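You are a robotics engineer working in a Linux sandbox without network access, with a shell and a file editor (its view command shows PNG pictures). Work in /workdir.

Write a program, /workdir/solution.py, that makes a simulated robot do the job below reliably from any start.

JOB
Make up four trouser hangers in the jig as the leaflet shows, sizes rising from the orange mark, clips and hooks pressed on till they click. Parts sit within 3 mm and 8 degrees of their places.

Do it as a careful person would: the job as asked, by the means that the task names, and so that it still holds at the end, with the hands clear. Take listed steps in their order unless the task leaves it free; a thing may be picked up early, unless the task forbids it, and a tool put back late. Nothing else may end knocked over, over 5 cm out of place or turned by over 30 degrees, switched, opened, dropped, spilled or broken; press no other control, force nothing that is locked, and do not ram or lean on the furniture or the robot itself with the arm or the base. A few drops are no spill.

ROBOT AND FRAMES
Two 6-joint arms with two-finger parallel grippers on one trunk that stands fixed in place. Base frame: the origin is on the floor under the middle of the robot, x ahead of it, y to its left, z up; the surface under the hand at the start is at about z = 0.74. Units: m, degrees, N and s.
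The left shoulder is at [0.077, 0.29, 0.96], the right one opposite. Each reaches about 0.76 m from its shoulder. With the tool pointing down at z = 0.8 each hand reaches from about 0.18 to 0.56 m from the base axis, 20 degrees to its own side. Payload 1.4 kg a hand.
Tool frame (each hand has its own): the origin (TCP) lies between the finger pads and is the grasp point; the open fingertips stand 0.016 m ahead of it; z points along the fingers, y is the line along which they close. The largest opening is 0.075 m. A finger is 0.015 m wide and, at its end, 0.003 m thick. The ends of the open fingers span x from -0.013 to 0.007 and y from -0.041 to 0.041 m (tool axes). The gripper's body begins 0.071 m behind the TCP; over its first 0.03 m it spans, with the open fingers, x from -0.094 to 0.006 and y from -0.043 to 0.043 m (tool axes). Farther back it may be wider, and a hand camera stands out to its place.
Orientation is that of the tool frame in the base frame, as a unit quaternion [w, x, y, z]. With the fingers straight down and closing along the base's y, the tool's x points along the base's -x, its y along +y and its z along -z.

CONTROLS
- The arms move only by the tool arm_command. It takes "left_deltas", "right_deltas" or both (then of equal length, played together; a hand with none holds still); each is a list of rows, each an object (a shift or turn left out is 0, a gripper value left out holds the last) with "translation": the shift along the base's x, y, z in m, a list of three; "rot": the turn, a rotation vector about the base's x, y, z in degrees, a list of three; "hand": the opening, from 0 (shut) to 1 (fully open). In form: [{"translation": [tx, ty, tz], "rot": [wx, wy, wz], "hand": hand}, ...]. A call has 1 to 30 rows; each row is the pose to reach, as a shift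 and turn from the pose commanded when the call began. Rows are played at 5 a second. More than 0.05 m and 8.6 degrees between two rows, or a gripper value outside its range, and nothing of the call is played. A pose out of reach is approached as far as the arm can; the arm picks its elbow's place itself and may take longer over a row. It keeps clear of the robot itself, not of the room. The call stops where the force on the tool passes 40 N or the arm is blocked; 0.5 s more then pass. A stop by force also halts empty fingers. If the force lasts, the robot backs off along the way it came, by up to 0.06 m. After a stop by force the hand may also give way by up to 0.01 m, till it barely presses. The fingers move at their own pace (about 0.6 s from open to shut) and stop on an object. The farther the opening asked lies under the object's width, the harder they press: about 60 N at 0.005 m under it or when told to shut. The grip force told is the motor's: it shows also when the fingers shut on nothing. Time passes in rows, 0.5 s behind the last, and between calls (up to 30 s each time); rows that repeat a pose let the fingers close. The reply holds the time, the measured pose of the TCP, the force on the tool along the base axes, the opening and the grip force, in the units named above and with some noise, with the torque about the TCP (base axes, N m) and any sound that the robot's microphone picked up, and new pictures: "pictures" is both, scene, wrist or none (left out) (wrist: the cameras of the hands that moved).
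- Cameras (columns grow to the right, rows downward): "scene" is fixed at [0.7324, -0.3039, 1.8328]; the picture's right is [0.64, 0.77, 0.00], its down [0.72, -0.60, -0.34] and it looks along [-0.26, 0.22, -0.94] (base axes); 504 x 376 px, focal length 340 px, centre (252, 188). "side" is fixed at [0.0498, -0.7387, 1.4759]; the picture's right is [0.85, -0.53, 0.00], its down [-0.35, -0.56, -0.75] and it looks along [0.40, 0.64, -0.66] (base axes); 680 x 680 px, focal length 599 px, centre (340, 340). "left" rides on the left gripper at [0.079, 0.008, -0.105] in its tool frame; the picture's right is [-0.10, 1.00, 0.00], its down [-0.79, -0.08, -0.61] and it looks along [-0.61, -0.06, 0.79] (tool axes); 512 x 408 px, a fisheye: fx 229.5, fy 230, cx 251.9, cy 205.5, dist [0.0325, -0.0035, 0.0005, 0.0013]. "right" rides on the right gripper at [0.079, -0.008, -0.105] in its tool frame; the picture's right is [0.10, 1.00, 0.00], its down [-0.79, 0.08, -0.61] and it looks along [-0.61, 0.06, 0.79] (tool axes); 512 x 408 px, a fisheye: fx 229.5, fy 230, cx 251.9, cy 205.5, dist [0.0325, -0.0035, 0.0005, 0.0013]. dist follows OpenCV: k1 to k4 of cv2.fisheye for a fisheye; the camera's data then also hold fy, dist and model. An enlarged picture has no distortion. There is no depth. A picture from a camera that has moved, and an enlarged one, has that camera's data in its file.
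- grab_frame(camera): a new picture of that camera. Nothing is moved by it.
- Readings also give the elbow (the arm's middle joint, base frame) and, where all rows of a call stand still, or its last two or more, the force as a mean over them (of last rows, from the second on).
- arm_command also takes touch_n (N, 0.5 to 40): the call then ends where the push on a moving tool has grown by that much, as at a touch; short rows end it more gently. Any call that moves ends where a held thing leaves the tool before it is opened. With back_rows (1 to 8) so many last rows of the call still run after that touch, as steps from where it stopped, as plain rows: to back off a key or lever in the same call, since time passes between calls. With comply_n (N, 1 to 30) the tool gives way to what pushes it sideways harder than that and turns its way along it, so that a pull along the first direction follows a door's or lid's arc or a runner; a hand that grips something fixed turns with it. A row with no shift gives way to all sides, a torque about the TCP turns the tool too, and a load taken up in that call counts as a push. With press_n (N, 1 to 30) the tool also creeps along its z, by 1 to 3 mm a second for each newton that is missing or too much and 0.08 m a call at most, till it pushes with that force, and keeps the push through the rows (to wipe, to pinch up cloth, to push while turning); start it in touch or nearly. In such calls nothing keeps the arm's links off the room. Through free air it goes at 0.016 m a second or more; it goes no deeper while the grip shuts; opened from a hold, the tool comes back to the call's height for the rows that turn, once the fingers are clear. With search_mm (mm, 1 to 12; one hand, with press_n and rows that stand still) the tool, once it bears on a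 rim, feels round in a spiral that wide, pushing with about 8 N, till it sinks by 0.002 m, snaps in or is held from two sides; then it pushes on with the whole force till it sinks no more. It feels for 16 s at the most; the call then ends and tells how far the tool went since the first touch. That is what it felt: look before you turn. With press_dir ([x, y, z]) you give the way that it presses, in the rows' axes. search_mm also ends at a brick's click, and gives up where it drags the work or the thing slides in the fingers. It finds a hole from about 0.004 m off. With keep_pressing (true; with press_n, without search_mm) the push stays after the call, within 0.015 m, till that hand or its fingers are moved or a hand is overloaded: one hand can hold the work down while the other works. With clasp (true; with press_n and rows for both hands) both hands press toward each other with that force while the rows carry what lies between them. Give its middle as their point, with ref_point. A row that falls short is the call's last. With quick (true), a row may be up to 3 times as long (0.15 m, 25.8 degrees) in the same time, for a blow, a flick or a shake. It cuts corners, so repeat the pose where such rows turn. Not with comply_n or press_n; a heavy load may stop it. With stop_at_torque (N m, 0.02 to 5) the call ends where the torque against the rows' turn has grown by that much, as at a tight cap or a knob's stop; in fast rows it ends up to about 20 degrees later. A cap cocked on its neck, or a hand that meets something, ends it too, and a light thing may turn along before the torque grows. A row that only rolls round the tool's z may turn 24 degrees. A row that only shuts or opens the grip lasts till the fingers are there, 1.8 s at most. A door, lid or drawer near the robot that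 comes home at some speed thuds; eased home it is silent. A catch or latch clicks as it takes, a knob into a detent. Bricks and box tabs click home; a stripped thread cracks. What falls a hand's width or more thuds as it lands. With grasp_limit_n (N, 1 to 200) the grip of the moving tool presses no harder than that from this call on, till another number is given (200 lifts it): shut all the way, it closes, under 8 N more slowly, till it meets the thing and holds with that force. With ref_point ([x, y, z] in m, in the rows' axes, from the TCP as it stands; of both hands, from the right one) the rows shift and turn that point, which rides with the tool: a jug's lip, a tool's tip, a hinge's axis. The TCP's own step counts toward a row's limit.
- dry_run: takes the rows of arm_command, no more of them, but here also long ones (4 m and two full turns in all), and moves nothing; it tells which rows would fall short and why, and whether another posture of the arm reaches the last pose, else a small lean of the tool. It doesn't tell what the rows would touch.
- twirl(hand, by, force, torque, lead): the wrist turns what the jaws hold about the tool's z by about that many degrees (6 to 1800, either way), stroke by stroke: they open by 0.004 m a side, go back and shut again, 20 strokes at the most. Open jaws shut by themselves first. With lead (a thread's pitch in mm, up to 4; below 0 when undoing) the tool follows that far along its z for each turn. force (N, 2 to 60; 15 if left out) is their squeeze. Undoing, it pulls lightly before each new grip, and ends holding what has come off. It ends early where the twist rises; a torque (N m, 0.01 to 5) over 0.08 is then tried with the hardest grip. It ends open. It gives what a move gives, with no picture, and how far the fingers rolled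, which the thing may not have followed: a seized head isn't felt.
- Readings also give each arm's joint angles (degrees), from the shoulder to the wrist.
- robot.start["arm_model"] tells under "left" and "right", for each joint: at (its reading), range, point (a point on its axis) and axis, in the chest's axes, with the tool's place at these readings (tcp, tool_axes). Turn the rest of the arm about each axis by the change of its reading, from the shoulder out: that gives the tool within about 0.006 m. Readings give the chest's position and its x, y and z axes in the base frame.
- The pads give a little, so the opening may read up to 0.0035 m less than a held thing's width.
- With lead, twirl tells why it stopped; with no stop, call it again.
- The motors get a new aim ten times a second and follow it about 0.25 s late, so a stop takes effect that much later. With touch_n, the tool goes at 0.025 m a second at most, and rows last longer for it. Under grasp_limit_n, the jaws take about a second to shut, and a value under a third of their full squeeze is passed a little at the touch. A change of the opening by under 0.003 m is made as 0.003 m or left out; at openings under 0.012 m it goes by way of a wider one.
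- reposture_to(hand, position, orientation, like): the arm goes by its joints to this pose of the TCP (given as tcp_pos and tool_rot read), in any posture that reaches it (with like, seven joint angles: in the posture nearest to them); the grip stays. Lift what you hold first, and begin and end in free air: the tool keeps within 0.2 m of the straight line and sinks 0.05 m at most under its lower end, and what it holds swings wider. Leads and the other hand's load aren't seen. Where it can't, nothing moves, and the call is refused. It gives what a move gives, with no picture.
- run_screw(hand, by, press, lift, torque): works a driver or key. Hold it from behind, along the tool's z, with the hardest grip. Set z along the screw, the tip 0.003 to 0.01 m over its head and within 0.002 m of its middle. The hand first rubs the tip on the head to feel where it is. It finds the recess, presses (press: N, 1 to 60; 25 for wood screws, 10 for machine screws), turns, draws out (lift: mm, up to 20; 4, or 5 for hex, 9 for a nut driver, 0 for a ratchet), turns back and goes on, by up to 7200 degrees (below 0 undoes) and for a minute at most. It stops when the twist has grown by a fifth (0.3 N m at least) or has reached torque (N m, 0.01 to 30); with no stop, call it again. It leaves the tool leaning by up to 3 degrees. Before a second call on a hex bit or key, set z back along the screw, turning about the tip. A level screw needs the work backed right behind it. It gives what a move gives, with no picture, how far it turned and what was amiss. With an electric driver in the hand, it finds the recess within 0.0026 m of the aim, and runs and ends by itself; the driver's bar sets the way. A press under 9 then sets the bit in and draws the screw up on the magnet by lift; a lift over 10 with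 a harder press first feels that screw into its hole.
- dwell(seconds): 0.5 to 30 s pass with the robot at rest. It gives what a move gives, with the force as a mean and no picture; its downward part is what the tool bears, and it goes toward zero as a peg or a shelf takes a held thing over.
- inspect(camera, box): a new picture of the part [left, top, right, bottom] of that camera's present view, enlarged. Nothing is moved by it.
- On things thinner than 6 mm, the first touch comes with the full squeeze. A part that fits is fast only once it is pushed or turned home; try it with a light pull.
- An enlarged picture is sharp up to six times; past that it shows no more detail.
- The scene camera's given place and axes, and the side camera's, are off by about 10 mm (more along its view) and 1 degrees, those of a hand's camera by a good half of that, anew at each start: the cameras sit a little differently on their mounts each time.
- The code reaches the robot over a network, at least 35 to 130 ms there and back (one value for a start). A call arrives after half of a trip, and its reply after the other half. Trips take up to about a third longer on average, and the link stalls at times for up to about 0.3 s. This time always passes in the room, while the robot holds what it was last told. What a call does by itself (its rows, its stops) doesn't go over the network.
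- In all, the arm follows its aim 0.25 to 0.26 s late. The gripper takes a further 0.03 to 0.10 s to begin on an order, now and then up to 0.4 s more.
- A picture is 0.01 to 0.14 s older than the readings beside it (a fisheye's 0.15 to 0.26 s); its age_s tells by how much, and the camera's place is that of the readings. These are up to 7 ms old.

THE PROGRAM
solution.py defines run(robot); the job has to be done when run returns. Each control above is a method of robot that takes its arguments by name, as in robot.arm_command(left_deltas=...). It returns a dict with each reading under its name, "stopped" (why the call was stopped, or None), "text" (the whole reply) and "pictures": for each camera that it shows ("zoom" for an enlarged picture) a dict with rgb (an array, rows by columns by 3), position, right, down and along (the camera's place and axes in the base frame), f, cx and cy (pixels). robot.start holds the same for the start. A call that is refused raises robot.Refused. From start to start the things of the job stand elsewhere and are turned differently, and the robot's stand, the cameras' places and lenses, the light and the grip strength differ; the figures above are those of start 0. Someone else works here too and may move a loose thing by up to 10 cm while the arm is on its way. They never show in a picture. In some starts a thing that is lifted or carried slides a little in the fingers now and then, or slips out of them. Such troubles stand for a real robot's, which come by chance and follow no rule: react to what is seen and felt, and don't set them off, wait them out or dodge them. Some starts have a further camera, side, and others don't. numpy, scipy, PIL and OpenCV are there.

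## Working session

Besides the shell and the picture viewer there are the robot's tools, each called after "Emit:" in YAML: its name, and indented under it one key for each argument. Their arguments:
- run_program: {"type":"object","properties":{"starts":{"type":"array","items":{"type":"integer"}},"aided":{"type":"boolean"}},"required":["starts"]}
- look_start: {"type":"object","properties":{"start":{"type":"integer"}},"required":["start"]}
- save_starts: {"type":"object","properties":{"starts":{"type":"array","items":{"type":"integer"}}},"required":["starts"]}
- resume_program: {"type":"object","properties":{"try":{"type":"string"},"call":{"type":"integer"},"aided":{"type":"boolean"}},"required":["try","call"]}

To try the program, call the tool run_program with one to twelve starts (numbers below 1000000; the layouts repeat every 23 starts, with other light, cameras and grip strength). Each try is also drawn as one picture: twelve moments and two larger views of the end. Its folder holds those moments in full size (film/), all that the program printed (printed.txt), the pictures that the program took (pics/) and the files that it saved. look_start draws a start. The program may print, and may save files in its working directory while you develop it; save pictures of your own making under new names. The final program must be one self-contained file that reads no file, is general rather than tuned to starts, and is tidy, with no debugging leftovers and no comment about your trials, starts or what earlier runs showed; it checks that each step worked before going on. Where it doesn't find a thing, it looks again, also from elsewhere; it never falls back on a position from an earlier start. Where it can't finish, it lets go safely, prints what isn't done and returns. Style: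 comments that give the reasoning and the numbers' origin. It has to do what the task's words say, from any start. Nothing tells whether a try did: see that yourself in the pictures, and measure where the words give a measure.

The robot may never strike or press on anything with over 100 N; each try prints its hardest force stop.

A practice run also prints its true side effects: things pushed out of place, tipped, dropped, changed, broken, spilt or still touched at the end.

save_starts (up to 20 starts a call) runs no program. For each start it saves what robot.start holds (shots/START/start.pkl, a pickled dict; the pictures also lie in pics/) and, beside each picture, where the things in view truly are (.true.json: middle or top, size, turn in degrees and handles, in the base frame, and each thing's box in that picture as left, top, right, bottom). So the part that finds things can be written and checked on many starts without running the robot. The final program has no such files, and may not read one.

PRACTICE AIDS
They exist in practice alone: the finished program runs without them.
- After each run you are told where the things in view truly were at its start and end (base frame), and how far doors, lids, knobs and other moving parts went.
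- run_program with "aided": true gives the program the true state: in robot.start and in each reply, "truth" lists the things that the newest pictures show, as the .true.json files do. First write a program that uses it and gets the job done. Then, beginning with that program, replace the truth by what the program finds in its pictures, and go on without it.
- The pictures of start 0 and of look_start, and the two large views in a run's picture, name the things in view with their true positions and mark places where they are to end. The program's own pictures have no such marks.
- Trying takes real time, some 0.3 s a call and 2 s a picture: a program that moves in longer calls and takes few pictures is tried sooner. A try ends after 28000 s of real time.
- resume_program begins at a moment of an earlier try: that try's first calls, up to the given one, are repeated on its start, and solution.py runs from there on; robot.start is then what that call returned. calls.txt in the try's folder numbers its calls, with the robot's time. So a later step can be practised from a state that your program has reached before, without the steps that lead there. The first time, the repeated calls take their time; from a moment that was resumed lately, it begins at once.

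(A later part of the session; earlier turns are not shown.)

```bash
cd /workdir && sed -n 760,1090p solution.py
```

```text
    """Pictures from one spot as a single one that looks straight down on a rectangle about `frame`.

    Rows run along the frame's x, columns along its y. Later pictures add detail to the first.
    """
    eye = apply(inv(frame), views[0].T[:3, 3])
    x, y = np.meshgrid(*(np.arange(-h, h, pixel) for h in half), indexing='ij')
    ground = apply(frame, np.dstack([x, y, np.zeros_like(x)]))
    image = None
    for view in views:
        pixels = view.project(ground)
        rgb, shown = view.sample(view.raw, pixels).astype(np.float32), view.inside(pixels, 0)
        if image is None:
            first, image, covered = rgb, rgb.copy(), shown
        elif shown.any():
            # Each picture has its own exposure: give it the broad light of the first.
            light = [cv2.blur(a * shown[..., None], (45, 45)) + 1e-3 for a in (first, rgb)]
            image[shown] = (rgb * light[0] / light[1])[shown]
    cy, cx = (eye[:2] + half) / pixel + 0.5
    picture = {'rgb': image, 'f': eye[2] / pixel, 'cx': cx, 'cy': cy}
    top = View(picture, frame @ pose(np.array([[0, 1, 0], [1, 0, 0], [0, 0, -1]]), eye))
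    top.ground, top.pixel, top.covered = ground, pixel, covered
    return top


def spot_jig(view):
    """Likely poses of the jig, best first: an orange strip at the edge of a dark square."""
    top = from_above([view], pose(None, (0.45, 0, BOARD_TOP)), (0.4, 0.5), 0.002)
    redness, light = tints(top.rgb)[0] * top.covered, np.log(top.rgb[..., 0] + 6)
    u, v = np.meshgrid(*[np.arange(-190, 191, 2)] * 2, indexing='ij')
    found = []
    for yaw in np.arange(-24, 25, 3) * DEG:
        x, y = u * math.cos(yaw) + v * math.sin(yaw), np.abs(v * math.cos(yaw) - u * math.sin(yaw))
        strip, square = np.maximum(np.abs(x + 108) - 7, y - 70), np.maximum(np.abs(x) - 115, y - 130)
        score = 0
        for image, weight, distance in ((redness, 1, strip), (light, -0.25, square)):
            inner, outer = distance < 0, (distance > 2) & (distance < 16)
            score += weight * cv2.filter2D(image, -1, (inner / inner.sum() - outer / outer.sum()).astype(np.float32))
        best = np.unravel_index(np.argmax(score), score.shape)
        found.append((score[best], pose(rz(yaw), top.ground[best])))
    return [T for _, T in sorted(found, key=lambda f: -f[0])]


def levelled(T, z):
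    return pose(rz(math.atan2(T[1, 0], T[0, 0])), (*T[:2, 3], z))


def darker_inside(inside, outside):
    """A clip is darker than what is behind it or, if it gleams beside a shadow on the wood, at least greyer."""
    darker, greyer = np.log((outside[..., 0] + 6) / (inside[..., 0] + 6)), sum(tints(outside)) - sum(tints(inside))
    return 0.15 + 0.85 * ramp(np.maximum(darker, greyer - 0.2), -0.1, 0.1)


def ground(jig, points):
    """The height of the table, the board or the jig's floor under each point."""
    local = apply(inv(jig), points)
    x, y = local[..., 0], np.abs(local[..., 1])
    return TABLE_TOP + 0.01 * ((np.abs(x + 0.02) < 0.17) & (y < 0.43)) + 0.004 * ((np.abs(x) < 0.115) & (y < 0.13))


def off_table(jig, points):
    """Where a view from above shows the floor, or the leaflet, whose drawings are easily taken for parts."""
    x, y, _ = np.moveaxis(apply(inv(jig), points), -1, 0)
    return (x < -0.27) | (y < -0.48) | (x > 0.215) & (np.abs(y + 0.04) < 0.26)


def colour_share(name, rgb):
    """How well colours, in which the table is grey, suit a part: 0 to 1."""
    rg, gb = tints(rgb)
    if name == 'yellow marker':
        return ramp(gb - 2.2 * np.abs(rg), 0.15, 0.4)
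    if name == 'green marker':
        return ramp(-rg, 0.15, 0.35) * ramp(gb, 0, 0.15)
    if name == 'blue marker':
        return ramp(-rg, 0.15, 0.35) * ramp(-gb, 0.15, 0.3)
    if name == 'red marker':
        return ramp(rg - np.abs(gb), 0.15, 0.4)
    return ramp(np.abs(rg) + np.abs(gb), 0.6, 0.35)


def darkness(top, rgb):
    """How much darker each place is than the lightest of its surroundings, 0 to 1."""
    light = np.log(rgb[..., 0] + 6)
    size = round(0.045 / top.pixel)
    return ramp(cv2.morphologyEx(light, cv2.MORPH_CLOSE, np.ones((size, size), np.uint8)) - light, 0.18, 0.45)


def spread_out(features, count):
    """Indices of so many rows that lie far from each other."""
    chosen, gap = [], np.full(len(features), np.inf)
    for _ in range(count):
        chosen.append(int(np.argmax(gap)))
        gap = np.minimum(gap, norm(features - features[chosen[-1]], axis=1))
    return chosen


def stencil(shape, R, count=40):
    """A part lying as R says, from straight above: its pose, edge points, their normals' angles, inner points."""
    corners = shape.corners @ R.T
    T = pose(R, -np.r_[(corners.min(0) + corners.max(0))[:2] / 2, corners[:, 2].min()])
    camera = View({'rgb': np.zeros((40, 40, 3)), 'f': 100, 'cx': 20, 'cy': 20}, pose(DOWN, (0.001, 0.002, 2)))
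    points, out, outline, _ = camera.edges(Thing(shape, T), 600)
    angles = np.arctan2(out[:, 1], out[:, 0])
    pick = spread_out(np.c_[points[:, :2], 0.01 * np.cos(2 * angles), 0.01 * np.sin(2 * angles)], count)
    inner = (points - 0.0025 * out)[outline]
    return T, points[pick], angles[pick], inner[spread_out(inner[:, :2], 14)]


def candidates(top, kind, allowed, most):
    """The poses at which a part's stencil lies best on the edges and colours of a view from above."""
    def halved(image):
        return cv2.GaussianBlur(image.astype(np.float32), (0, 0), 1.5)[::2, ::2]

    rgb = top.rgb * top.balance
    colour = colour_share(kind.name, rgb) * (darkness(top, rgb) if kind.shape is CLIP else 1) * allowed
    xx, yy, xy = (halved((a * b).mean(2)) for a, b in ((top.dy, top.dy), (top.dx, top.dx), (top.dx, top.dy)))
    gate = halved(cv2.dilate(colour, np.ones((5, 5)))) / (xx + yy + halved(2 * top.grain + 0.008 * rgb[..., 1]) ** 2)
    layers = [gate * ((xx - yy) * math.cos(a) + 2 * xy * math.sin(a)) for a in np.arange(12) * math.pi / 6]
    layers.append(halved(colour))
    step, (rows, columns), lifted = 2 * top.pixel, gate.shape, {}
    pad, eye = round(0.13 / step), top.T[:3, 3]

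    def window(layer, point):
        """The layer, shifted so that a point of the stencil falls on the stencil's origin."""
        key = layer, round(point[2] / 0.006)
        if key not in lifted:
            shrink = 1 - key[1] * 0.006 / (eye[2] - BOARD_TOP)
            warp = np.c_[shrink * np.eye(2), (1 - shrink) * top.centre / 2 + pad]
            size = columns + 2 * pad, rows + 2 * pad
            lifted[key] = cv2.warpAffine((layers[layer] * 100).astype(np.int16), warp, size)
        r, c = pad + round(point[0] / step), pad + round(point[1] / step)
        return lifted[key][r:r + rows, c:c + columns]

    best, which, poses = np.zeros(gate.shape, np.float32), np.zeros(gate.shape, int), []
    for R, span in kind.rests:
        T, points, angles, inner = stencil(kind.shape, R)
        for yaw in np.arange(0, span * DEG, 0.004 / norm(points[:, :2], axis=1).max()):
            turn = rz(yaw)
            edges = sum(window(round((a + yaw) * 12 / math.pi) % 12, p) for a, p in zip(angles, points @ turn.T))
            colours = sum(window(12, p) for p in inner @ turn.T)
            score = edges.astype(np.float32) * colours / (1e4 * len(points) * len(inner))
            which[score > best] = len(poses)
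            best = np.maximum(best, score)
            poses.append(pose(turn) @ T)
    peaks = np.argwhere((best == cv2.dilate(best, np.ones((7, 7)))) & (best > 0.1))
    peaks = sorted(map(tuple, peaks), key=lambda p: -best[p])[:most]
    axes = top.T[:3, :3] @ [[0, 1, 0], [1, 0, 0], [0, 0, -1]]
    return [(best[r, c], pose(axes, top.ground[2 * r, 2 * c]) @ poses[which[r, c]]) for r, c in peaks]


class Kind:
    """A sort of part: the height of its middle (mm), how it can rest, and from which fit on a find is `sure`."""

    def __init__(self, name, shape, count, centre, rests, sure=0.5):
        self.name, self.shape, self.count, self.rests, self.sure = name, shape, count, rests, sure
        self.centre, self.stands = np.array([0, 0, centre / 1000]), []


UPRIGHT, ON_FACE, ON_BACK, ON_SIDE = np.eye(3), ry(90 * DEG), ry(-90 * DEG), rx(90 * DEG)
# Any long straight edge, of the table or the board, makes up half the outline of a bar.
BARS = Kind('bar', BAR, 4, 11, [(UPRIGHT, 180), (ON_FACE, 360)], sure=0.59)
CLIPS = Kind('clip', CLIP, 8, 29, [(ON_FACE, 360), (ON_SIDE, 360)])
MARKERS = [Kind(f'{colour} marker', MARKER, 1, 8, [(UPRIGHT, 1), (ON_FACE, 180), (ry(35 * DEG), 360)])
           for colour in ('yellow', 'green', 'blue', 'red')]
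HOOKS = Kind('hook', HOOK, 4, 38, [(ON_FACE, 360), (ON_BACK, 360)])
KINDS = [BARS, CLIPS, *MARKERS, HOOKS]
# Clips and hooks may also stand in their holders on the board.
CLIPS.stands = [pose(None, (x / 1000, y / 1000, 0)) for x, y in PEGS]
HOOKS.stands = [pose(rz(yaw * DEG), (x / 1000, y / 1000, 0.002)) for x, y in SOCKETS for yaw in range(0, 360, 30)]


def table_balance(top, jig):
    """Channel gains that make the table just beside the board grey."""
    local = apply(inv(jig), top.ground[::4, ::4])
    outside = np.maximum(np.abs(local[..., 0] + 0.02) - 0.17, np.abs(local[..., 1]) - 0.43)
    colours = top.rgb[::4, ::4][(outside > 0.01) & (outside < 0.035) & top.covered[::4, ::4]] + 1
    return np.median(colours[:, 1:2] / colours, axis=0)


def skin(pieces, spacing):
    """Points all over the faces of convex pieces, about so far apart."""
    points = []
    for corners in pieces:
        for triangle in corners[ConvexHull(corners).simplices]:
            sides = norm(np.roll(triangle, 1, 0) - np.roll(triangle, 2, 0), axis=1)
            a, b, c = np.roll(triangle, -np.argmax(sides), 0)
            u, v = np.meshgrid(*(np.linspace(0, 1, int(norm(p - a) / spacing * 1.3) + 2) for p in (b, c)))
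            points.append(a + np.c_[u.ravel(), v.ravel()][(u + v).ravel() < 1.0001] @ [b - a, c - a])
    points = np.vstack([*pieces, *points])
    return points[np.unique(np.rint(points / spacing) @ [1, 1e4, 1e8], return_index=True)[1]]


for each in KINDS:
    each.skin = skin(each.shape.pieces, 0.0015)
    each.coarse = skin(each.shape.pieces, 0.004)


class Part(Thing):
    def __init__(self, kind, T, cov=None):
        super().__init__(kind.shape, T, cov)
        self.kind, self.score, self.hidden, self.troubles, self.vetted = kind, 0.0, 0.0, 0, False

    def centre(self):
        return apply(self.T, self.kind.centre)

    def doubt(self, mm, degrees, axes=np.eye(3), pivot=None):
        """Set the covariance from a doubt about the place of the centre (or a pivot) and the turn about it."""
        lever = np.eye(6)
        lever[:3, 3:] = np.cross(np.eye(3), self.T[:3, 3] - (self.centre() if pivot is None else pivot)).T
        self.cov = lever @ spread(mm, degrees, axes) @ lever.T

    def let_rest(self, jig):
        """Tilt and lower the part as its weight would, on the ground under it."""
        centre = self.centre()
        points = apply(self.T, self.kind.coarse)
        slopes = np.linspace(-1, 1, 25) * np.abs(np.linspace(-1, 1, 25)) * 0.3
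        slopes = np.array([(a, b) for a in slopes for b in slopes])
        lift = ((ground(jig, points) - points[:, 2]) - slopes @ (points - centre)[:, :2].T).max(1)
        k = np.argmin(lift + 0.001 * norm(slopes, axis=1))
        self.T = pose(rot([slopes[k, 1], -slopes[k, 0], 0]), centre + [0, 0, lift[k]]) @ pose(None, -centre) @ self.T

    def likeness(self, balance):
        """A function that tells how well the colours within and beyond an edge suit this part's outline."""
        def coloured(inside, outside):
            # Gloss pales a marker's colour toward its rim, so only the change across the edge counts.
            change = sum(w * (a - b) for w, a, b in zip(self.kind.hue, tints(inside), tints(outside)))
            return 0.1 + 0.9 * ramp(change, -0.02, 0.1)

        def grey(inside, outside):
            within, beyond = (colour_share(self.kind.name, rgb * balance) for rgb in (inside, outside))
            return 0.1 + 0.9 * ramp(within - beyond, -0.5, 0) * ramp(within, 0, 0.5)

        return darker_inside if self.shape is CLIP else coloured if self.shape is MARKER else grey

    def match(self, view):
        """Fit the part to a hand camera's picture. A true fit scores 0.4 to 0.7, with its inner edges counted in."""
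        fit = Fit(self)
        self.score = (fit.observe(view, self, self.likeness(view.balance), need=0.2) + fit.support) / 2
        return self

    def adopt(self, fitted, view):
        self.T, self.cov, self.score = fitted.T, fitted.cov, fitted.score
        if self.shape is MARKER and print_upright(view, self) < -0.1:
            self.T = self.flipped()

    def flipped(self):
        middle = apply(self.T, (0, 0, 0.028 if self.shape is CLIP else 0.008))
        return turned(self.T, rot(math.pi * self.T[:3, 0]), middle)


def label(size):
    """The print on a third of a marker's wall, unrolled at 4 pixels a millimetre: a digit and a Y, 8 mm high."""
    band = np.zeros((56, 92), np.float32)
    for sign, left, width in ((str(size), 0, 24), ('Y', 26, 29)):
        big = cv2.putText(np.zeros((140, 140), np.uint8), sign, (20, 115), cv2.FONT_HERSHEY_SIMPLEX, 4, 255, 4)
        big = cv2.dilate(big, np.ones((11, 11), np.uint8))
        x, y, w, h = cv2.boundingRect(big)
        band[12:44, left:left + width] = cv2.resize(big[y:y + h, x:x + w], (width, 32), interpolation=cv2.INTER_AREA)
    return cv2.GaussianBlur(np.tile(band, 3), (0, 0), 1)


for each, size, hue in zip(MARKERS, (2, 4, 6, 8), ((-0.3, 1), (-1, 0.3), (-0.7, -0.7), (1, -0.2))):
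    each.label, each.hue = label(size), hue


def print_upright(view, marker):
    """Some 0.2 to 0.4 if a marker's print is the way up that it is thought to be, as much below zero if it is not."""
    eye = apply(inv(marker.T), view.T[:3, 3]) - marker.kind.centre
    if abs(unit(eye)[2]) > 0.88:
        return 0.0
    turn, z = np.meshgrid(math.atan2(eye[1], eye[0]) + np.arange(-44, 44) / 44, np.arange(55.5, 8, -1) / 4000)
    points = apply(marker.T, np.dstack([0.011 * np.cos(turn), 0.011 * np.sin(turn), z]))
    if view.hidden(points[::4, ::4].reshape(-1, 3)).mean() > 0.2 or not view.inside(view.project(points)).all():
        return 0.0
    light = np.log(view.sample(view.raw, view.project(points)) + 6)
    # The print is black on yellow and white on the other colours.
    ink = -light.max(2) if marker.kind is MARKERS[0] else light.min(2)
    ink = (ink - np.percentile(ink, 10, axis=0)).astype(np.float32)
    up, down = (cv2.matchTemplate(marker.kind.label, a.copy(), cv2.TM_CCOEFF_NORMED).max()
                for a in (ink, ink[::-1, ::-1]))
    return float(up - down) * (max(up, down) > 0.6)


def overlap(a, b):
    """The share of part a that takes the same place as part b. Heights, which are less sure, count little."""
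    if norm(a.centre() - b.centre()) > 0.25:
        return 0
    first, second = (apply(p.T, p.kind.coarse) * [1, 1, 0.15] for p in (a, b))
    return np.mean(cKDTree(second).query(first)[0] < 0.003)


def find_parts(top, jig, wanted, allowed, most=30):
    """The parts of the wanted kinds that a view from above may show, the likeliest first."""
    found = []
    for kind in wanted:
        for score, T in candidates(top, kind, allowed, 4 if kind.count == 1 else most):
            part = Part(kind, T)
            seen = part.centre()
            part.let_rest(jig)
            sight = seen - top.T[:3, 3]
            part.T[:2, 3] += sight[:2] * (part.centre()[2] - seen[2]) / sight[2]
            part.doubt((2, 2, 1), (1, 1, 1) if kind is BARS else (4, 4, 3))
            part.score = math.sqrt(score * Fit(part).observe(top, part, part.likeness(top.balance), need=0.2))
            found.append(part)
        for T in kind.stands:
            part = Part(kind, jig @ T, spread((2, 2, 1), (1.5, 1.5, 10)))
            if top.inside(top.project(apply(part.T, kind.shape.corners))).all():
                part.score = 0.85 * Fit(part).observe(top, part, part.likeness(top.balance), need=0.2)
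                found.append(part)
    kept = []
    for part in sorted(found, key=lambda p: -p.score):
        if all(overlap(part, other) < 0.2 for other in kept):
            kept.append(part)
    return kept


# ---------------------------------------------------------------- room for the hands
def hand_skin():
    """Points on a shut hand, the side each moves to as it opens, and the room each needs."""
    groups = []
    for s, finger in zip((-1, 1), FINGERS):
        tip = np.vstack([finger.pieces[0], np.array(box((-3.5, 5.5), (0, s * 2.5), (16,))) / 1000])
        groups += [(skin([piece], mm / 1000), s) for piece, mm in zip([tip, *finger.pieces[1:]], (3, 6, 10, 11))]
    body = [box((-94, 6), (-43, 43), (-90, -71)), box((-94, -70), (-22, 22), (-110, -90)),
            lathe([(29, -90), (29, -195)], 12, (-44, 0)), box((-16, 76), (-8, 8), (-129, -120)),
            [(x, y, z) for y in (-19, 19) for x, z in ((70, -123), (84, -138), (101, -125), (88, -109))]]
    groups.append((skin([np.array(p) / 1000 for p in body], 0.011), 0))
    points = np.vstack([p for p, _ in groups])
    sides = np.concatenate([np.full(len(p), s) for p, s in groups])
    # The fingertips are placed to a millimetre; the hand's tilt adds to that farther back.
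    return points, sides[:, None] * [0, 0.5, 0], 0.0006 + 0.045 * norm(points - [0.002, 0, 0.016], axis=1)
```

```bash
cd /workdir && sed -n 1090,1450p solution.py
```

```text
HAND, HAND_SIDES, HAND_ROOM = hand_skin()
TIPS = HAND[:, 2] > 0.012
HAND_CORNERS = np.array([(*p, 1000) for p in box((-94, 6), (-43, 43), (-80, -190)) + [(101, 0, -125)]]) / 1000
BOARD_RIM = [np.array(box(x, y, (-10, 0))) / 1000 for s in (-1, 1)
             for x, y in (((s * 169 - 20, s * 170 - 20), (-430, 430)), ((-190, 150), (s * 429, s * 430)))]
JIG_SKIN = np.vstack([skin([p], 0.0025) for p in [p for p in JIG.pieces if p[:, 2].max() > 0.005] + BOARD_RIM])


def distances(tree, points, most):
    """How far each point is from the tree's points; infinite beyond `most`, which saves time."""
    return tree.query(points, distance_upper_bound=most)[0]


def hand_points(T, opening):
    return apply(T, HAND + opening * HAND_SIDES)


def link_centres(side, q):
    """Centres of 50 mm balls that cover the arm from the shoulder to the wrist motors."""
    points, axes, _ = chain(side, q)
    forearm = points[2] + rz(q[0]) @ ry(q[1] + q[2]) @ [-0.06, 0, 0.04]
    return np.vstack([np.linspace(points[1], points[2], 6)[1:], np.linspace(forearm, points[3], 6),
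                      points[4], points[4] - 0.045 * axes[4]])


def from_plate(points):
    """Distances from the plate that the arms stand on."""
    x, y, z = points.T
    return norm(np.maximum([x - 0.15, np.abs(y) - 0.48, np.abs(z - 0.83) - 0.04], 0), axis=0)


def in_sight(eye, target):
    """Whether a camera sees a place, and 2 cm round it, past the robot's plate."""
    return PLATE.first_hit(eye, target[None] - 0.02 * X)[0] > 1


def from_body(points):
    """The least distance of some points from the robot's plate, the arms' feet and the mast."""
    x, y, z = points.T
    feet = np.hypot(np.hypot(x - 0.06, np.abs(y) - 0.3), np.maximum(z - 0.96, 0)) - 0.058
    return min(from_plate(points).min(), feet.min(), np.hypot(np.maximum(x, 0), y).min() - 0.062)


def berth(side, q, opening=0.035):
    """How much nearer the robot would let an arm come to its body: as dry_run tells, it keeps 16 mm."""
    joints, _, T = chain(side, q)
    hand, balls = hand_points(T, opening), link_centres(side, q)
    return min(from_body(hand), from_body(balls[-2:]) - 0.024, from_plate(balls[6:-2]).min() - 0.045,
               cdist(np.linspace(joints[1], joints[2], 6), hand[::3]).min() - 0.046) - 0.016


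def may_push(arm, T, force):
    """Whether the robot accepts the aim that pushes down with this force; it lies well beyond the tool's pose T."""
    q = arm.posture(T)
    aim = q + force * arm.give(q)
    return berth(arm.side, q) > 0.012 and berth(arm.side, aim) > 0.004 and leeway(aim) > -2


class Space:
    """Everything that a hand must keep off: the ground, the furniture, the fixture and some parts."""

    def __init__(self, jig, parts, but=None):
        # What lies on the table is in front of the leaflet's foot.
        self.jig, self.foot = jig, max(0.2, apply(inv(jig), but.centre())[0] + 0.045 if but else 0)
        skins = [apply(part.T, part.kind.skin) for part in parts if part is not but]
        self.tree = cKDTree(np.vstack([apply(jig, JIG_SKIN), *skins]), balanced_tree=False)

    def support(self, points, most=0.025):
        """How far points are from anything that a part could rest on."""
        return np.minimum(distances(self.tree, points, most), points[:, 2] - ground(self.jig, points))

    def gaps(self, points, most=0.025):
        local = apply(inv(self.jig), points)
        z = points[:, 2]
        # The leaflet leans back behind the board, and odds and ends lie to its left.
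        foot = np.where(np.abs(local[:, 1] + 0.04) < 0.29, self.foot, 0.26)
        leaflet = (z - TABLE_TOP - 2.2 * (local[:, 0] - foot)) / 2.4
        clutter = np.maximum(0.53 - local[:, 1], z - TABLE_TOP - 0.06)
        return np.minimum.reduce([self.support(points, most), leaflet, clutter, from_plate(points) - 0.002])

    def room(self, T, opening):
        return (self.gaps(hand_points(T, opening), 0.016) - HAND_ROOM).min()

    def arm_room(self, arm, T):
        """The room round the forearm and the wrist motors, which hang as low as the hooks when the hand leans."""
        balls = link_centres(arm.side, np.nan_to_num(arm.posture(T)))[8:]
        return distances(self.tree, balls, 0.09).min() - 0.05


def arms_apart(a, qa, b, qb):
    """The room between one arm's links and the other's links and hand, and the other way round."""
    balls = [link_centres(arm.side, q) for arm, q in ((a, qa), (b, qb))]
    hands = [hand_points(fk(arm.side, q), 0.05)[::6] for arm, q in ((a, qa), (b, qb))]
    return min(cdist(*balls).min() - 0.1, *(cdist(balls[k], hands[1 - k]).min() - 0.055 for k in (0, 1)))


# ---------------------------------------------------------------- grasps
class Hold:
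    """A place to grip a part (mm): between two faces along `axis`, or, if round, anywhere across it.

    At need it may be taken as far off as `span`. With `fitting` it serves to put the part in its place.
    """

    def __init__(self, centre, span, axis, width, cost, fitting=False, round_=False, squares_up=False):
        self.centre, self.span = np.array(centre) / 1000, np.array(span) / 1000
        self.axis, self.width = unit(axis), width / 1000
        self.cost, self.fitting, self.round, self.squares_up = cost, fitting, round_, squares_up


BARS.holds = [Hold((0, 0, 32), (0, 0, 4), Z, 12, 0, fitting=True, round_=True)] + \
    [Hold((0, y, 12), (0, 6, 3), X, 7, 0.5, fitting=True) for y in (-26, 26)] + \
    [Hold((0, y, 9), (0, 9, 0), Z, 18, 0.5) for y in (-45, -28, 28, 45)]
CLIPS.holds = [Hold((0, 0, 45), (6, 0, 5), Y, 22, 0, fitting=True, squares_up=True)] + \
    [Hold((0, 0, z), span, axis, width, 0.2, squares_up=True)
     for z in (10, 24) for span, axis, width in (((6, 0, 7), Y, 22), ((0, 7, 7), X, 17))] + \
    [Hold((0, 0, 28), (5, 6, 0), Z, 56, 2.5, squares_up=True)]
for each in MARKERS:
    each.holds = [Hold((0, 0, 9), (0, 0, 4), Z, 22, 0, fitting=True, round_=True),
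                  Hold((0, 0, 8), (7, 7, 0), Z, 16, 1, squares_up=True)]
# A hook is held by the very top of its collar, or the fingertips would stand on the marker before it clicks.
HOOKS.holds = [Hold((0, 0, 26.7), (0, 0, 0.5), Z, 15, 0, fitting=True, round_=True)] + \
    [Hold((0, 0, LOOP_Z), (0, 0, 0), rx(a * DEG) @ Y, 44, 0.5) for a in (-10, 5, 20, 35, 50)] + \
    [Hold((0, *at), (0, 0, 0), X, 4, 1.2) for at in WIRE[3:-1:3]]
# A curved wire that is pinched in its own plane may roll over between the pads, so it costs more.
HOOKS.holds += [Hold((0, *(a + b) / 2), (0, 0, 0), (0, *(b - a)), 4, 2.5, round_=True)
                for a, b in zip(WIRE[::2], WIRE[1::2])]
# With the loop between the fingers the hand can only lean along the bar. Across the loop it leans, and reaches, ahead.
# But so the hook can swing about the pinch, which makes this the last choice.
HOOKS.holds += [Hold((0, 0, LOOP_Z), (0, 0, 0), Y, 44, 6, fitting=True)]


class Grasp:
    """The tool at T, opened so far, about to take a hold; `grip` is the tool's pose in the part's frame then."""

    def __init__(self, arm, hold, T, grip, opening, cost):
        self.arm, self.hold, self.T, self.grip, self.opening, self.cost = arm, hold, T, grip, opening, cost


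def closings(hold, T, may_turn=False):
    """Directions to close along, each with the turn that the fingers give the part, and a cost."""
    axis = T[:3, :3] @ hold.axis
    level = unit(np.cross(axis, UP)) if abs(axis[2]) < 0.97 else unit(np.cross(axis, X))
    if hold.round:
        return [(rot(axis * a * DEG) @ level, np.eye(3), 0) for a in range(0, 360, 15)]
    turns = [(np.zeros(3), 0)]
    if hold.squares_up and may_turn:
        turns += [(s * 16 * DEG * about, 1) for s in (-1, 1) for about in (level, np.cross(axis, level))]
    return [(s * rot(turn) @ axis, rot(turn), cost) for turn, cost in turns for s in (-1, 1)]


# Where a hold is pinched, in the tool's frame: 7 mm from the fingers' ends.
PINCH = np.array([0.0005, 0, 0.0085])


def bite(point):
    """How far inside the outline of a finger pad a point of the tool's frame lies."""
    x, z = point[0], point[2]
    return min(0.007 - x, 0.0155 - z, (0.0212 - x - z) / 1.41, (x + 0.0055 + 0.83 * (0.0145 - z)) / 1.3)


def strain(ease):
    """A cost for postures near a limit."""
    return 1.5 * np.maximum(0, 1 - ease / 14) ** 2


def awkwardness(arm, tools, least=3, entry=None):
    """The cost of working with the tool at these poses: least with level fingers and a slight lean.

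    With `entry` the work is to fit a part. At a lean of 53 degrees the hand camera is level with the fingertips and
    no longer sees into the jig.
    """
    ease = arm.ease(tools, shifted(tools, (entry.hover + 0.004 if entry else 0.04) * UP))
    lean = np.arctan2(-tools[..., 2, 0], -tools[..., 2, 2]) / DEG
    ahead = (tools[..., 0, :] @ HAND_CORNERS.T).min(-1)
    cost = 5 * tools[..., 2, 1] ** 2 + ((lean - 15) / 50) ** 2 + strain(ease) + ramp(ahead, 0.19, 0.15)
    if entry:
        cost = np.where(lean < 58, cost + (np.maximum(np.abs(lean) - 28, 0) / 14) ** 2, np.inf)
    possible = (ease > least) & (np.abs(tools[..., 2, 1]) < 0.55) & (np.abs(lean - 20) < 65 - 3 * least)
    return np.where(possible, cost, np.inf)


def own_room(kind, grip, opening):
    """The room between the hand and the part that it is round."""
    return (distances(kind.tree, hand_points(grip, opening), 0.012) - np.minimum(HAND_ROOM, 0.003)).min()


def checked(arm, kind, T, space, hold, centre, tool, squared, cost):
    """The grasp near `tool` for which there is room, lifted clear of the ground if need be; else None."""
    lift = max((ground(space.jig, tips) + 0.0013 - tips[:, 2]).max()
               for tips in (hand_points(tool, hold.width + extra)[TIPS] for extra in (0, 0.009)))
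    for more in (0, 0.002, 0.004):
        at = shifted(tool, (max(lift, 0) + more) * UP)
        depth = bite(apply(inv(at), centre))
        if depth < 0.001:
            break
        if own_room(kind, inv(squared) @ at, hold.width + 0.005) < 0:
            continue
        room = space.room(at, hold.width + 0.009)
        if room < -0.004:
            break
        if room > 0 and space.room(at, hold.width) > 0:
            # The aim that holds the soft arm in a pose can lie a centimetre nearer to the body than the pose itself.
            spare = min(berth(arm.side, arm.posture(shifted(at, up * UP)), hold.width + 0.018) for up in (0, 0.03))
            if not spare > 0 or space.arm_room(arm, at) < 0:
                break
            beside = (distances(space.tree, hand_points(at, hold.width + 0.009), 0.016) - HAND_ROOM).min()
            cost += 5 * ramp(spare, 0.014, 0) + 2 * ramp(beside, 0.004, 0) + 0.5 * max(0, 4.5 - depth * 1000)
            for extra, dearer in ((0.018, 0), (0.013, 0.3), (0.009, 0.8)):
                opening = hold.width + extra
                if own_room(kind, inv(T) @ at, opening) > 0 and (extra < 0.01 or space.room(at, opening + 0.003) > 0):
                    return Grasp(arm, hold, at, inv(squared) @ at, opening, cost + dearer)
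    return None


LEANS = np.array([pose(ry(-a * DEG)) for a in range(-30, 72, 5)])


def grasps(arm, kind, T, space, fitting=False, onward=None, each=2, dice=None):
    """Ways for an arm to hold a part that is at T, roughly the best first, `each` to a closing direction or else all.

    `onward` tells what grips (the tool's poses in the part's frame) would cost afterwards.
    With `dice` the holds are varied at random, to find a way at the end of the reach or in a tight corner.
    """
    def vary(by):
        return np.asarray(by) * (dice.uniform(-1, 1, 3) if dice else 0.0)

    options, entry = [], kind.entry if fitting and not onward else None
    for hold in kind.holds:
        for y, turn, cost in closings(hold, T, not entry) if hold.fitting or not fitting else ():
            askew = rot(vary([8 * DEG] * 3))
            y, centre = askew @ y, apply(T, hold.centre + vary(hold.span))
            if abs(y[2]) < 0.55:
                down = unit(y[2] * y - UP)
                tools = (pose(np.c_[np.cross(y, down), y, down] @ rot(vary([0, 2.5 * DEG, 0])), centre) @ LEANS
                         @ pose(None, -np.abs(vary([0.003, 0, 0.004])) - PINCH))
                squared, taken = T if hold.round else turned(T, askew @ turn, centre), []
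                costs = hold.cost + cost + awkwardness(arm, tools, 1 if dice else 3, entry) + (3 if dice else 0)
                if onward and np.isfinite(costs).any():
                    costs += onward(inv(squared) @ tools)
                options += [(costs[k], k, taken, (hold, centre, tools[k], squared))
                            for k in np.nonzero(np.isfinite(costs))[0]]
    for cost, k, taken, option in sorted(options, key=lambda o: o[0]):
        if not each or (len(taken) < each and all(abs(k - other) > 2 for other in taken)):
            grasp = checked(arm, kind, T, space, *option, cost)
            if grasp:
                taken.append(k)
                yield grasp


def last_resorts(arms, kind, T, space, dice):
    """Grasps that a random search of 20 s finds where none of the usual ones fits."""
    until = time.process_time() + 20
    while time.process_time() < until:
        for arm in arms:
            yield from grasps(arm, kind, T, space, dice=dice)


def best(found, count):
    return sorted(itertools.islice(found, count), key=lambda f: f.cost)


for each in KINDS:
    each.tree = cKDTree(each.skin)
    # Turned by any of its twins, a part looks and fits the same.
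    each.twins = np.array([pose(rz(a * DEG)) for a in range(0, 360, {HOOKS: 360, BARS: 180, CLIPS: 180}.get(each, 10))])


def setting(kind, held, places, space, slack=0.0):
    """The best way to lower a held part into one of these poses without changing the grip; else None.

    With `slack` less room will do, and at need the part may go in as far askew as its seat allows.
    """
    arm, width = held.arm, held.hold.width
    tries = [(places, 0, 25)]
    if slack:
        shares = np.unique(np.array(box(*[np.linspace(-1, 1, 5)] * 3)) * (kind.entry.askew > 0), axis=0)
        askew = np.array([nudged(T, np.r_[0, 0, 0, share * kind.entry.askew]) for share in shares for T in places])
        tries.append((askew, np.repeat((shares ** 2).sum(1), len(places)), 200))
    for poses, dearer, most in tries:
        tools = poses @ held.grip
        costs = awkwardness(arm, tools, 1.8 if slack else 3, kind.entry) + dearer
        for k in np.argsort(costs)[:most]:
            if (np.isfinite(costs[k]) and space.room(tools[k], width + 0.009) > -slack
                    and may_push(arm, tools[k], kind.entry.push) and space.arm_room(arm, tools[k]) > -slack
                    and all(space.room(shifted(tools[k], up * UP), width) > -slack for up in (0.008, 0.016, 0.025))):
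                return Grasp(arm, held.hold, tools[k], held.grip, width + 0.009, costs[k])
    return None


def passes(kind, held, wanted, slack=0.0):
    """Of the wanted grasps, those that a second hand can take while the first one holds the part."""
    width = held.hold.width
    tree = cKDTree(np.vstack([hand_points(backed(held.grip, back), width + extra)
                              for back, extra in ((0, 0), (0, 0.01), (0.02, 0.01))]), balanced_tree=False)
    need = 0.003 + 2.5 * HAND_ROOM - slack
    for grasp in wanted:
        opening = grasp.hold.width + 0.014
        for grip in kind.twins @ grasp.grip:
            if all((distances(tree, hand_points(backed(grip, back), gap)[::step], 0.03) > need[::step]).all()
                   and (not back or own_room(kind, backed(grip, back), gap) > 0)
                   for back, gap, step in ((0, opening, 12), (0, grasp.hold.width, 1), (0, opening, 1),
                                           (0.012, opening, 2), (0.025, opening, 2))):
                yield Grasp(grasp.arm, grasp.hold, None, grip, opening, grasp.cost)


def screened(kind, giver, taker):
    """The share of a part that the giver's fingers hide from the taker's camera."""
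    eye = apply(inv(giver.grip) @ backed(taker.grip, 0.035), taker.arm.mount()[:3, 3])
    points, half = apply(inv(giver.grip), kind.coarse), giver.hold.width / 2 * Y
    hits = [finger.first_hit(eye - s * half, points - s * half) for s, finger in zip((-1, 1), FINGERS)]
    return (np.minimum(*hits) < 1).mean()


TURNS = np.array([pose(R) for R in Rotation.random(1500, random_state=0).as_matrix()])


def station(kind, giver, taker, space, start, dice=None):
    """Where to hand over a part that comes from `start`, and at what cost. With `dice` the choice is varied.

    In case it should fall, the part stays low, away from the table's edge and on its own side of the jig.
    """
    def roomy_at(place):
        hands = [(g.arm, backed(place @ g.grip, back)) for back in (0, 0.045) for g in (giver, taker)]
        points = np.vstack([apply(place, kind.coarse)] + [hand_points(T, 0.05)[::8] for _, T in hands])
        if space.gaps(points).min() < 0.022 or min(space.arm_room(*hand) for hand in hands) < 0.02:
            return False
        postures = [(arm, arm.posture(T)) for arm, T in hands]
        return (all(arms_apart(*postures[0], *other) > 0.01 for other in postures[1::2])
                and all(berth(arm.side, q, 0.06) > 0.015 for arm, q in postures))

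    spots = np.array(box((-0.11, -0.06, 0), (-0.22, 0, 0.22), (0.07, 0.11, 0.18)))
    x, y, z = spots.T
    crossing = y * apply(inv(space.jig), start)[1] < 0
    risks = 10 * (z - 0.07) + 9 * np.maximum(-0.04 - x, 0) + 1.2 * crossing + 2 * (y == 0)
    risks += 3 * dice.random(len(spots)) if dice else 0
    found, least = None, np.inf
    for risk, spot in sorted(zip(risks, apply(space.jig, spots)), key=lambda o: o[0]):
        if risk + 0.2 > least:
            break
        places, costs = shifted(TURNS @ pose(None, -kind.centre), spot), np.full(len(TURNS), risk)
        for grasp in (giver, taker):
            tools = places @ grasp.grip
            ease = grasp.arm.ease(tools, backed(tools, 0.045))
            keep = (ease > 5) & ((tools[:, 2] @ HAND_CORNERS.T).min(1) > BOARD_TOP + 0.01)
            places, costs = places[keep], (costs + strain(ease / 1.5))[keep]
        for k in np.argsort(costs)[:6]:
            if costs[k] < least and roomy_at(places[k]):
                found, least = places[k], costs[k]
    return found, least

# ---------------------------------------------------------------- from where a part lies to where it belongs
class Step:
    """What to do next with a held part, and the cost of all that remains."""

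    def __init__(self, cost=np.inf, what=None, grasp=None, place=None):
        self.cost, self.what, self.grasp, self.place = cost, what, grasp, place

    def __lt__(self, other):
        return self.cost < other.cost
```

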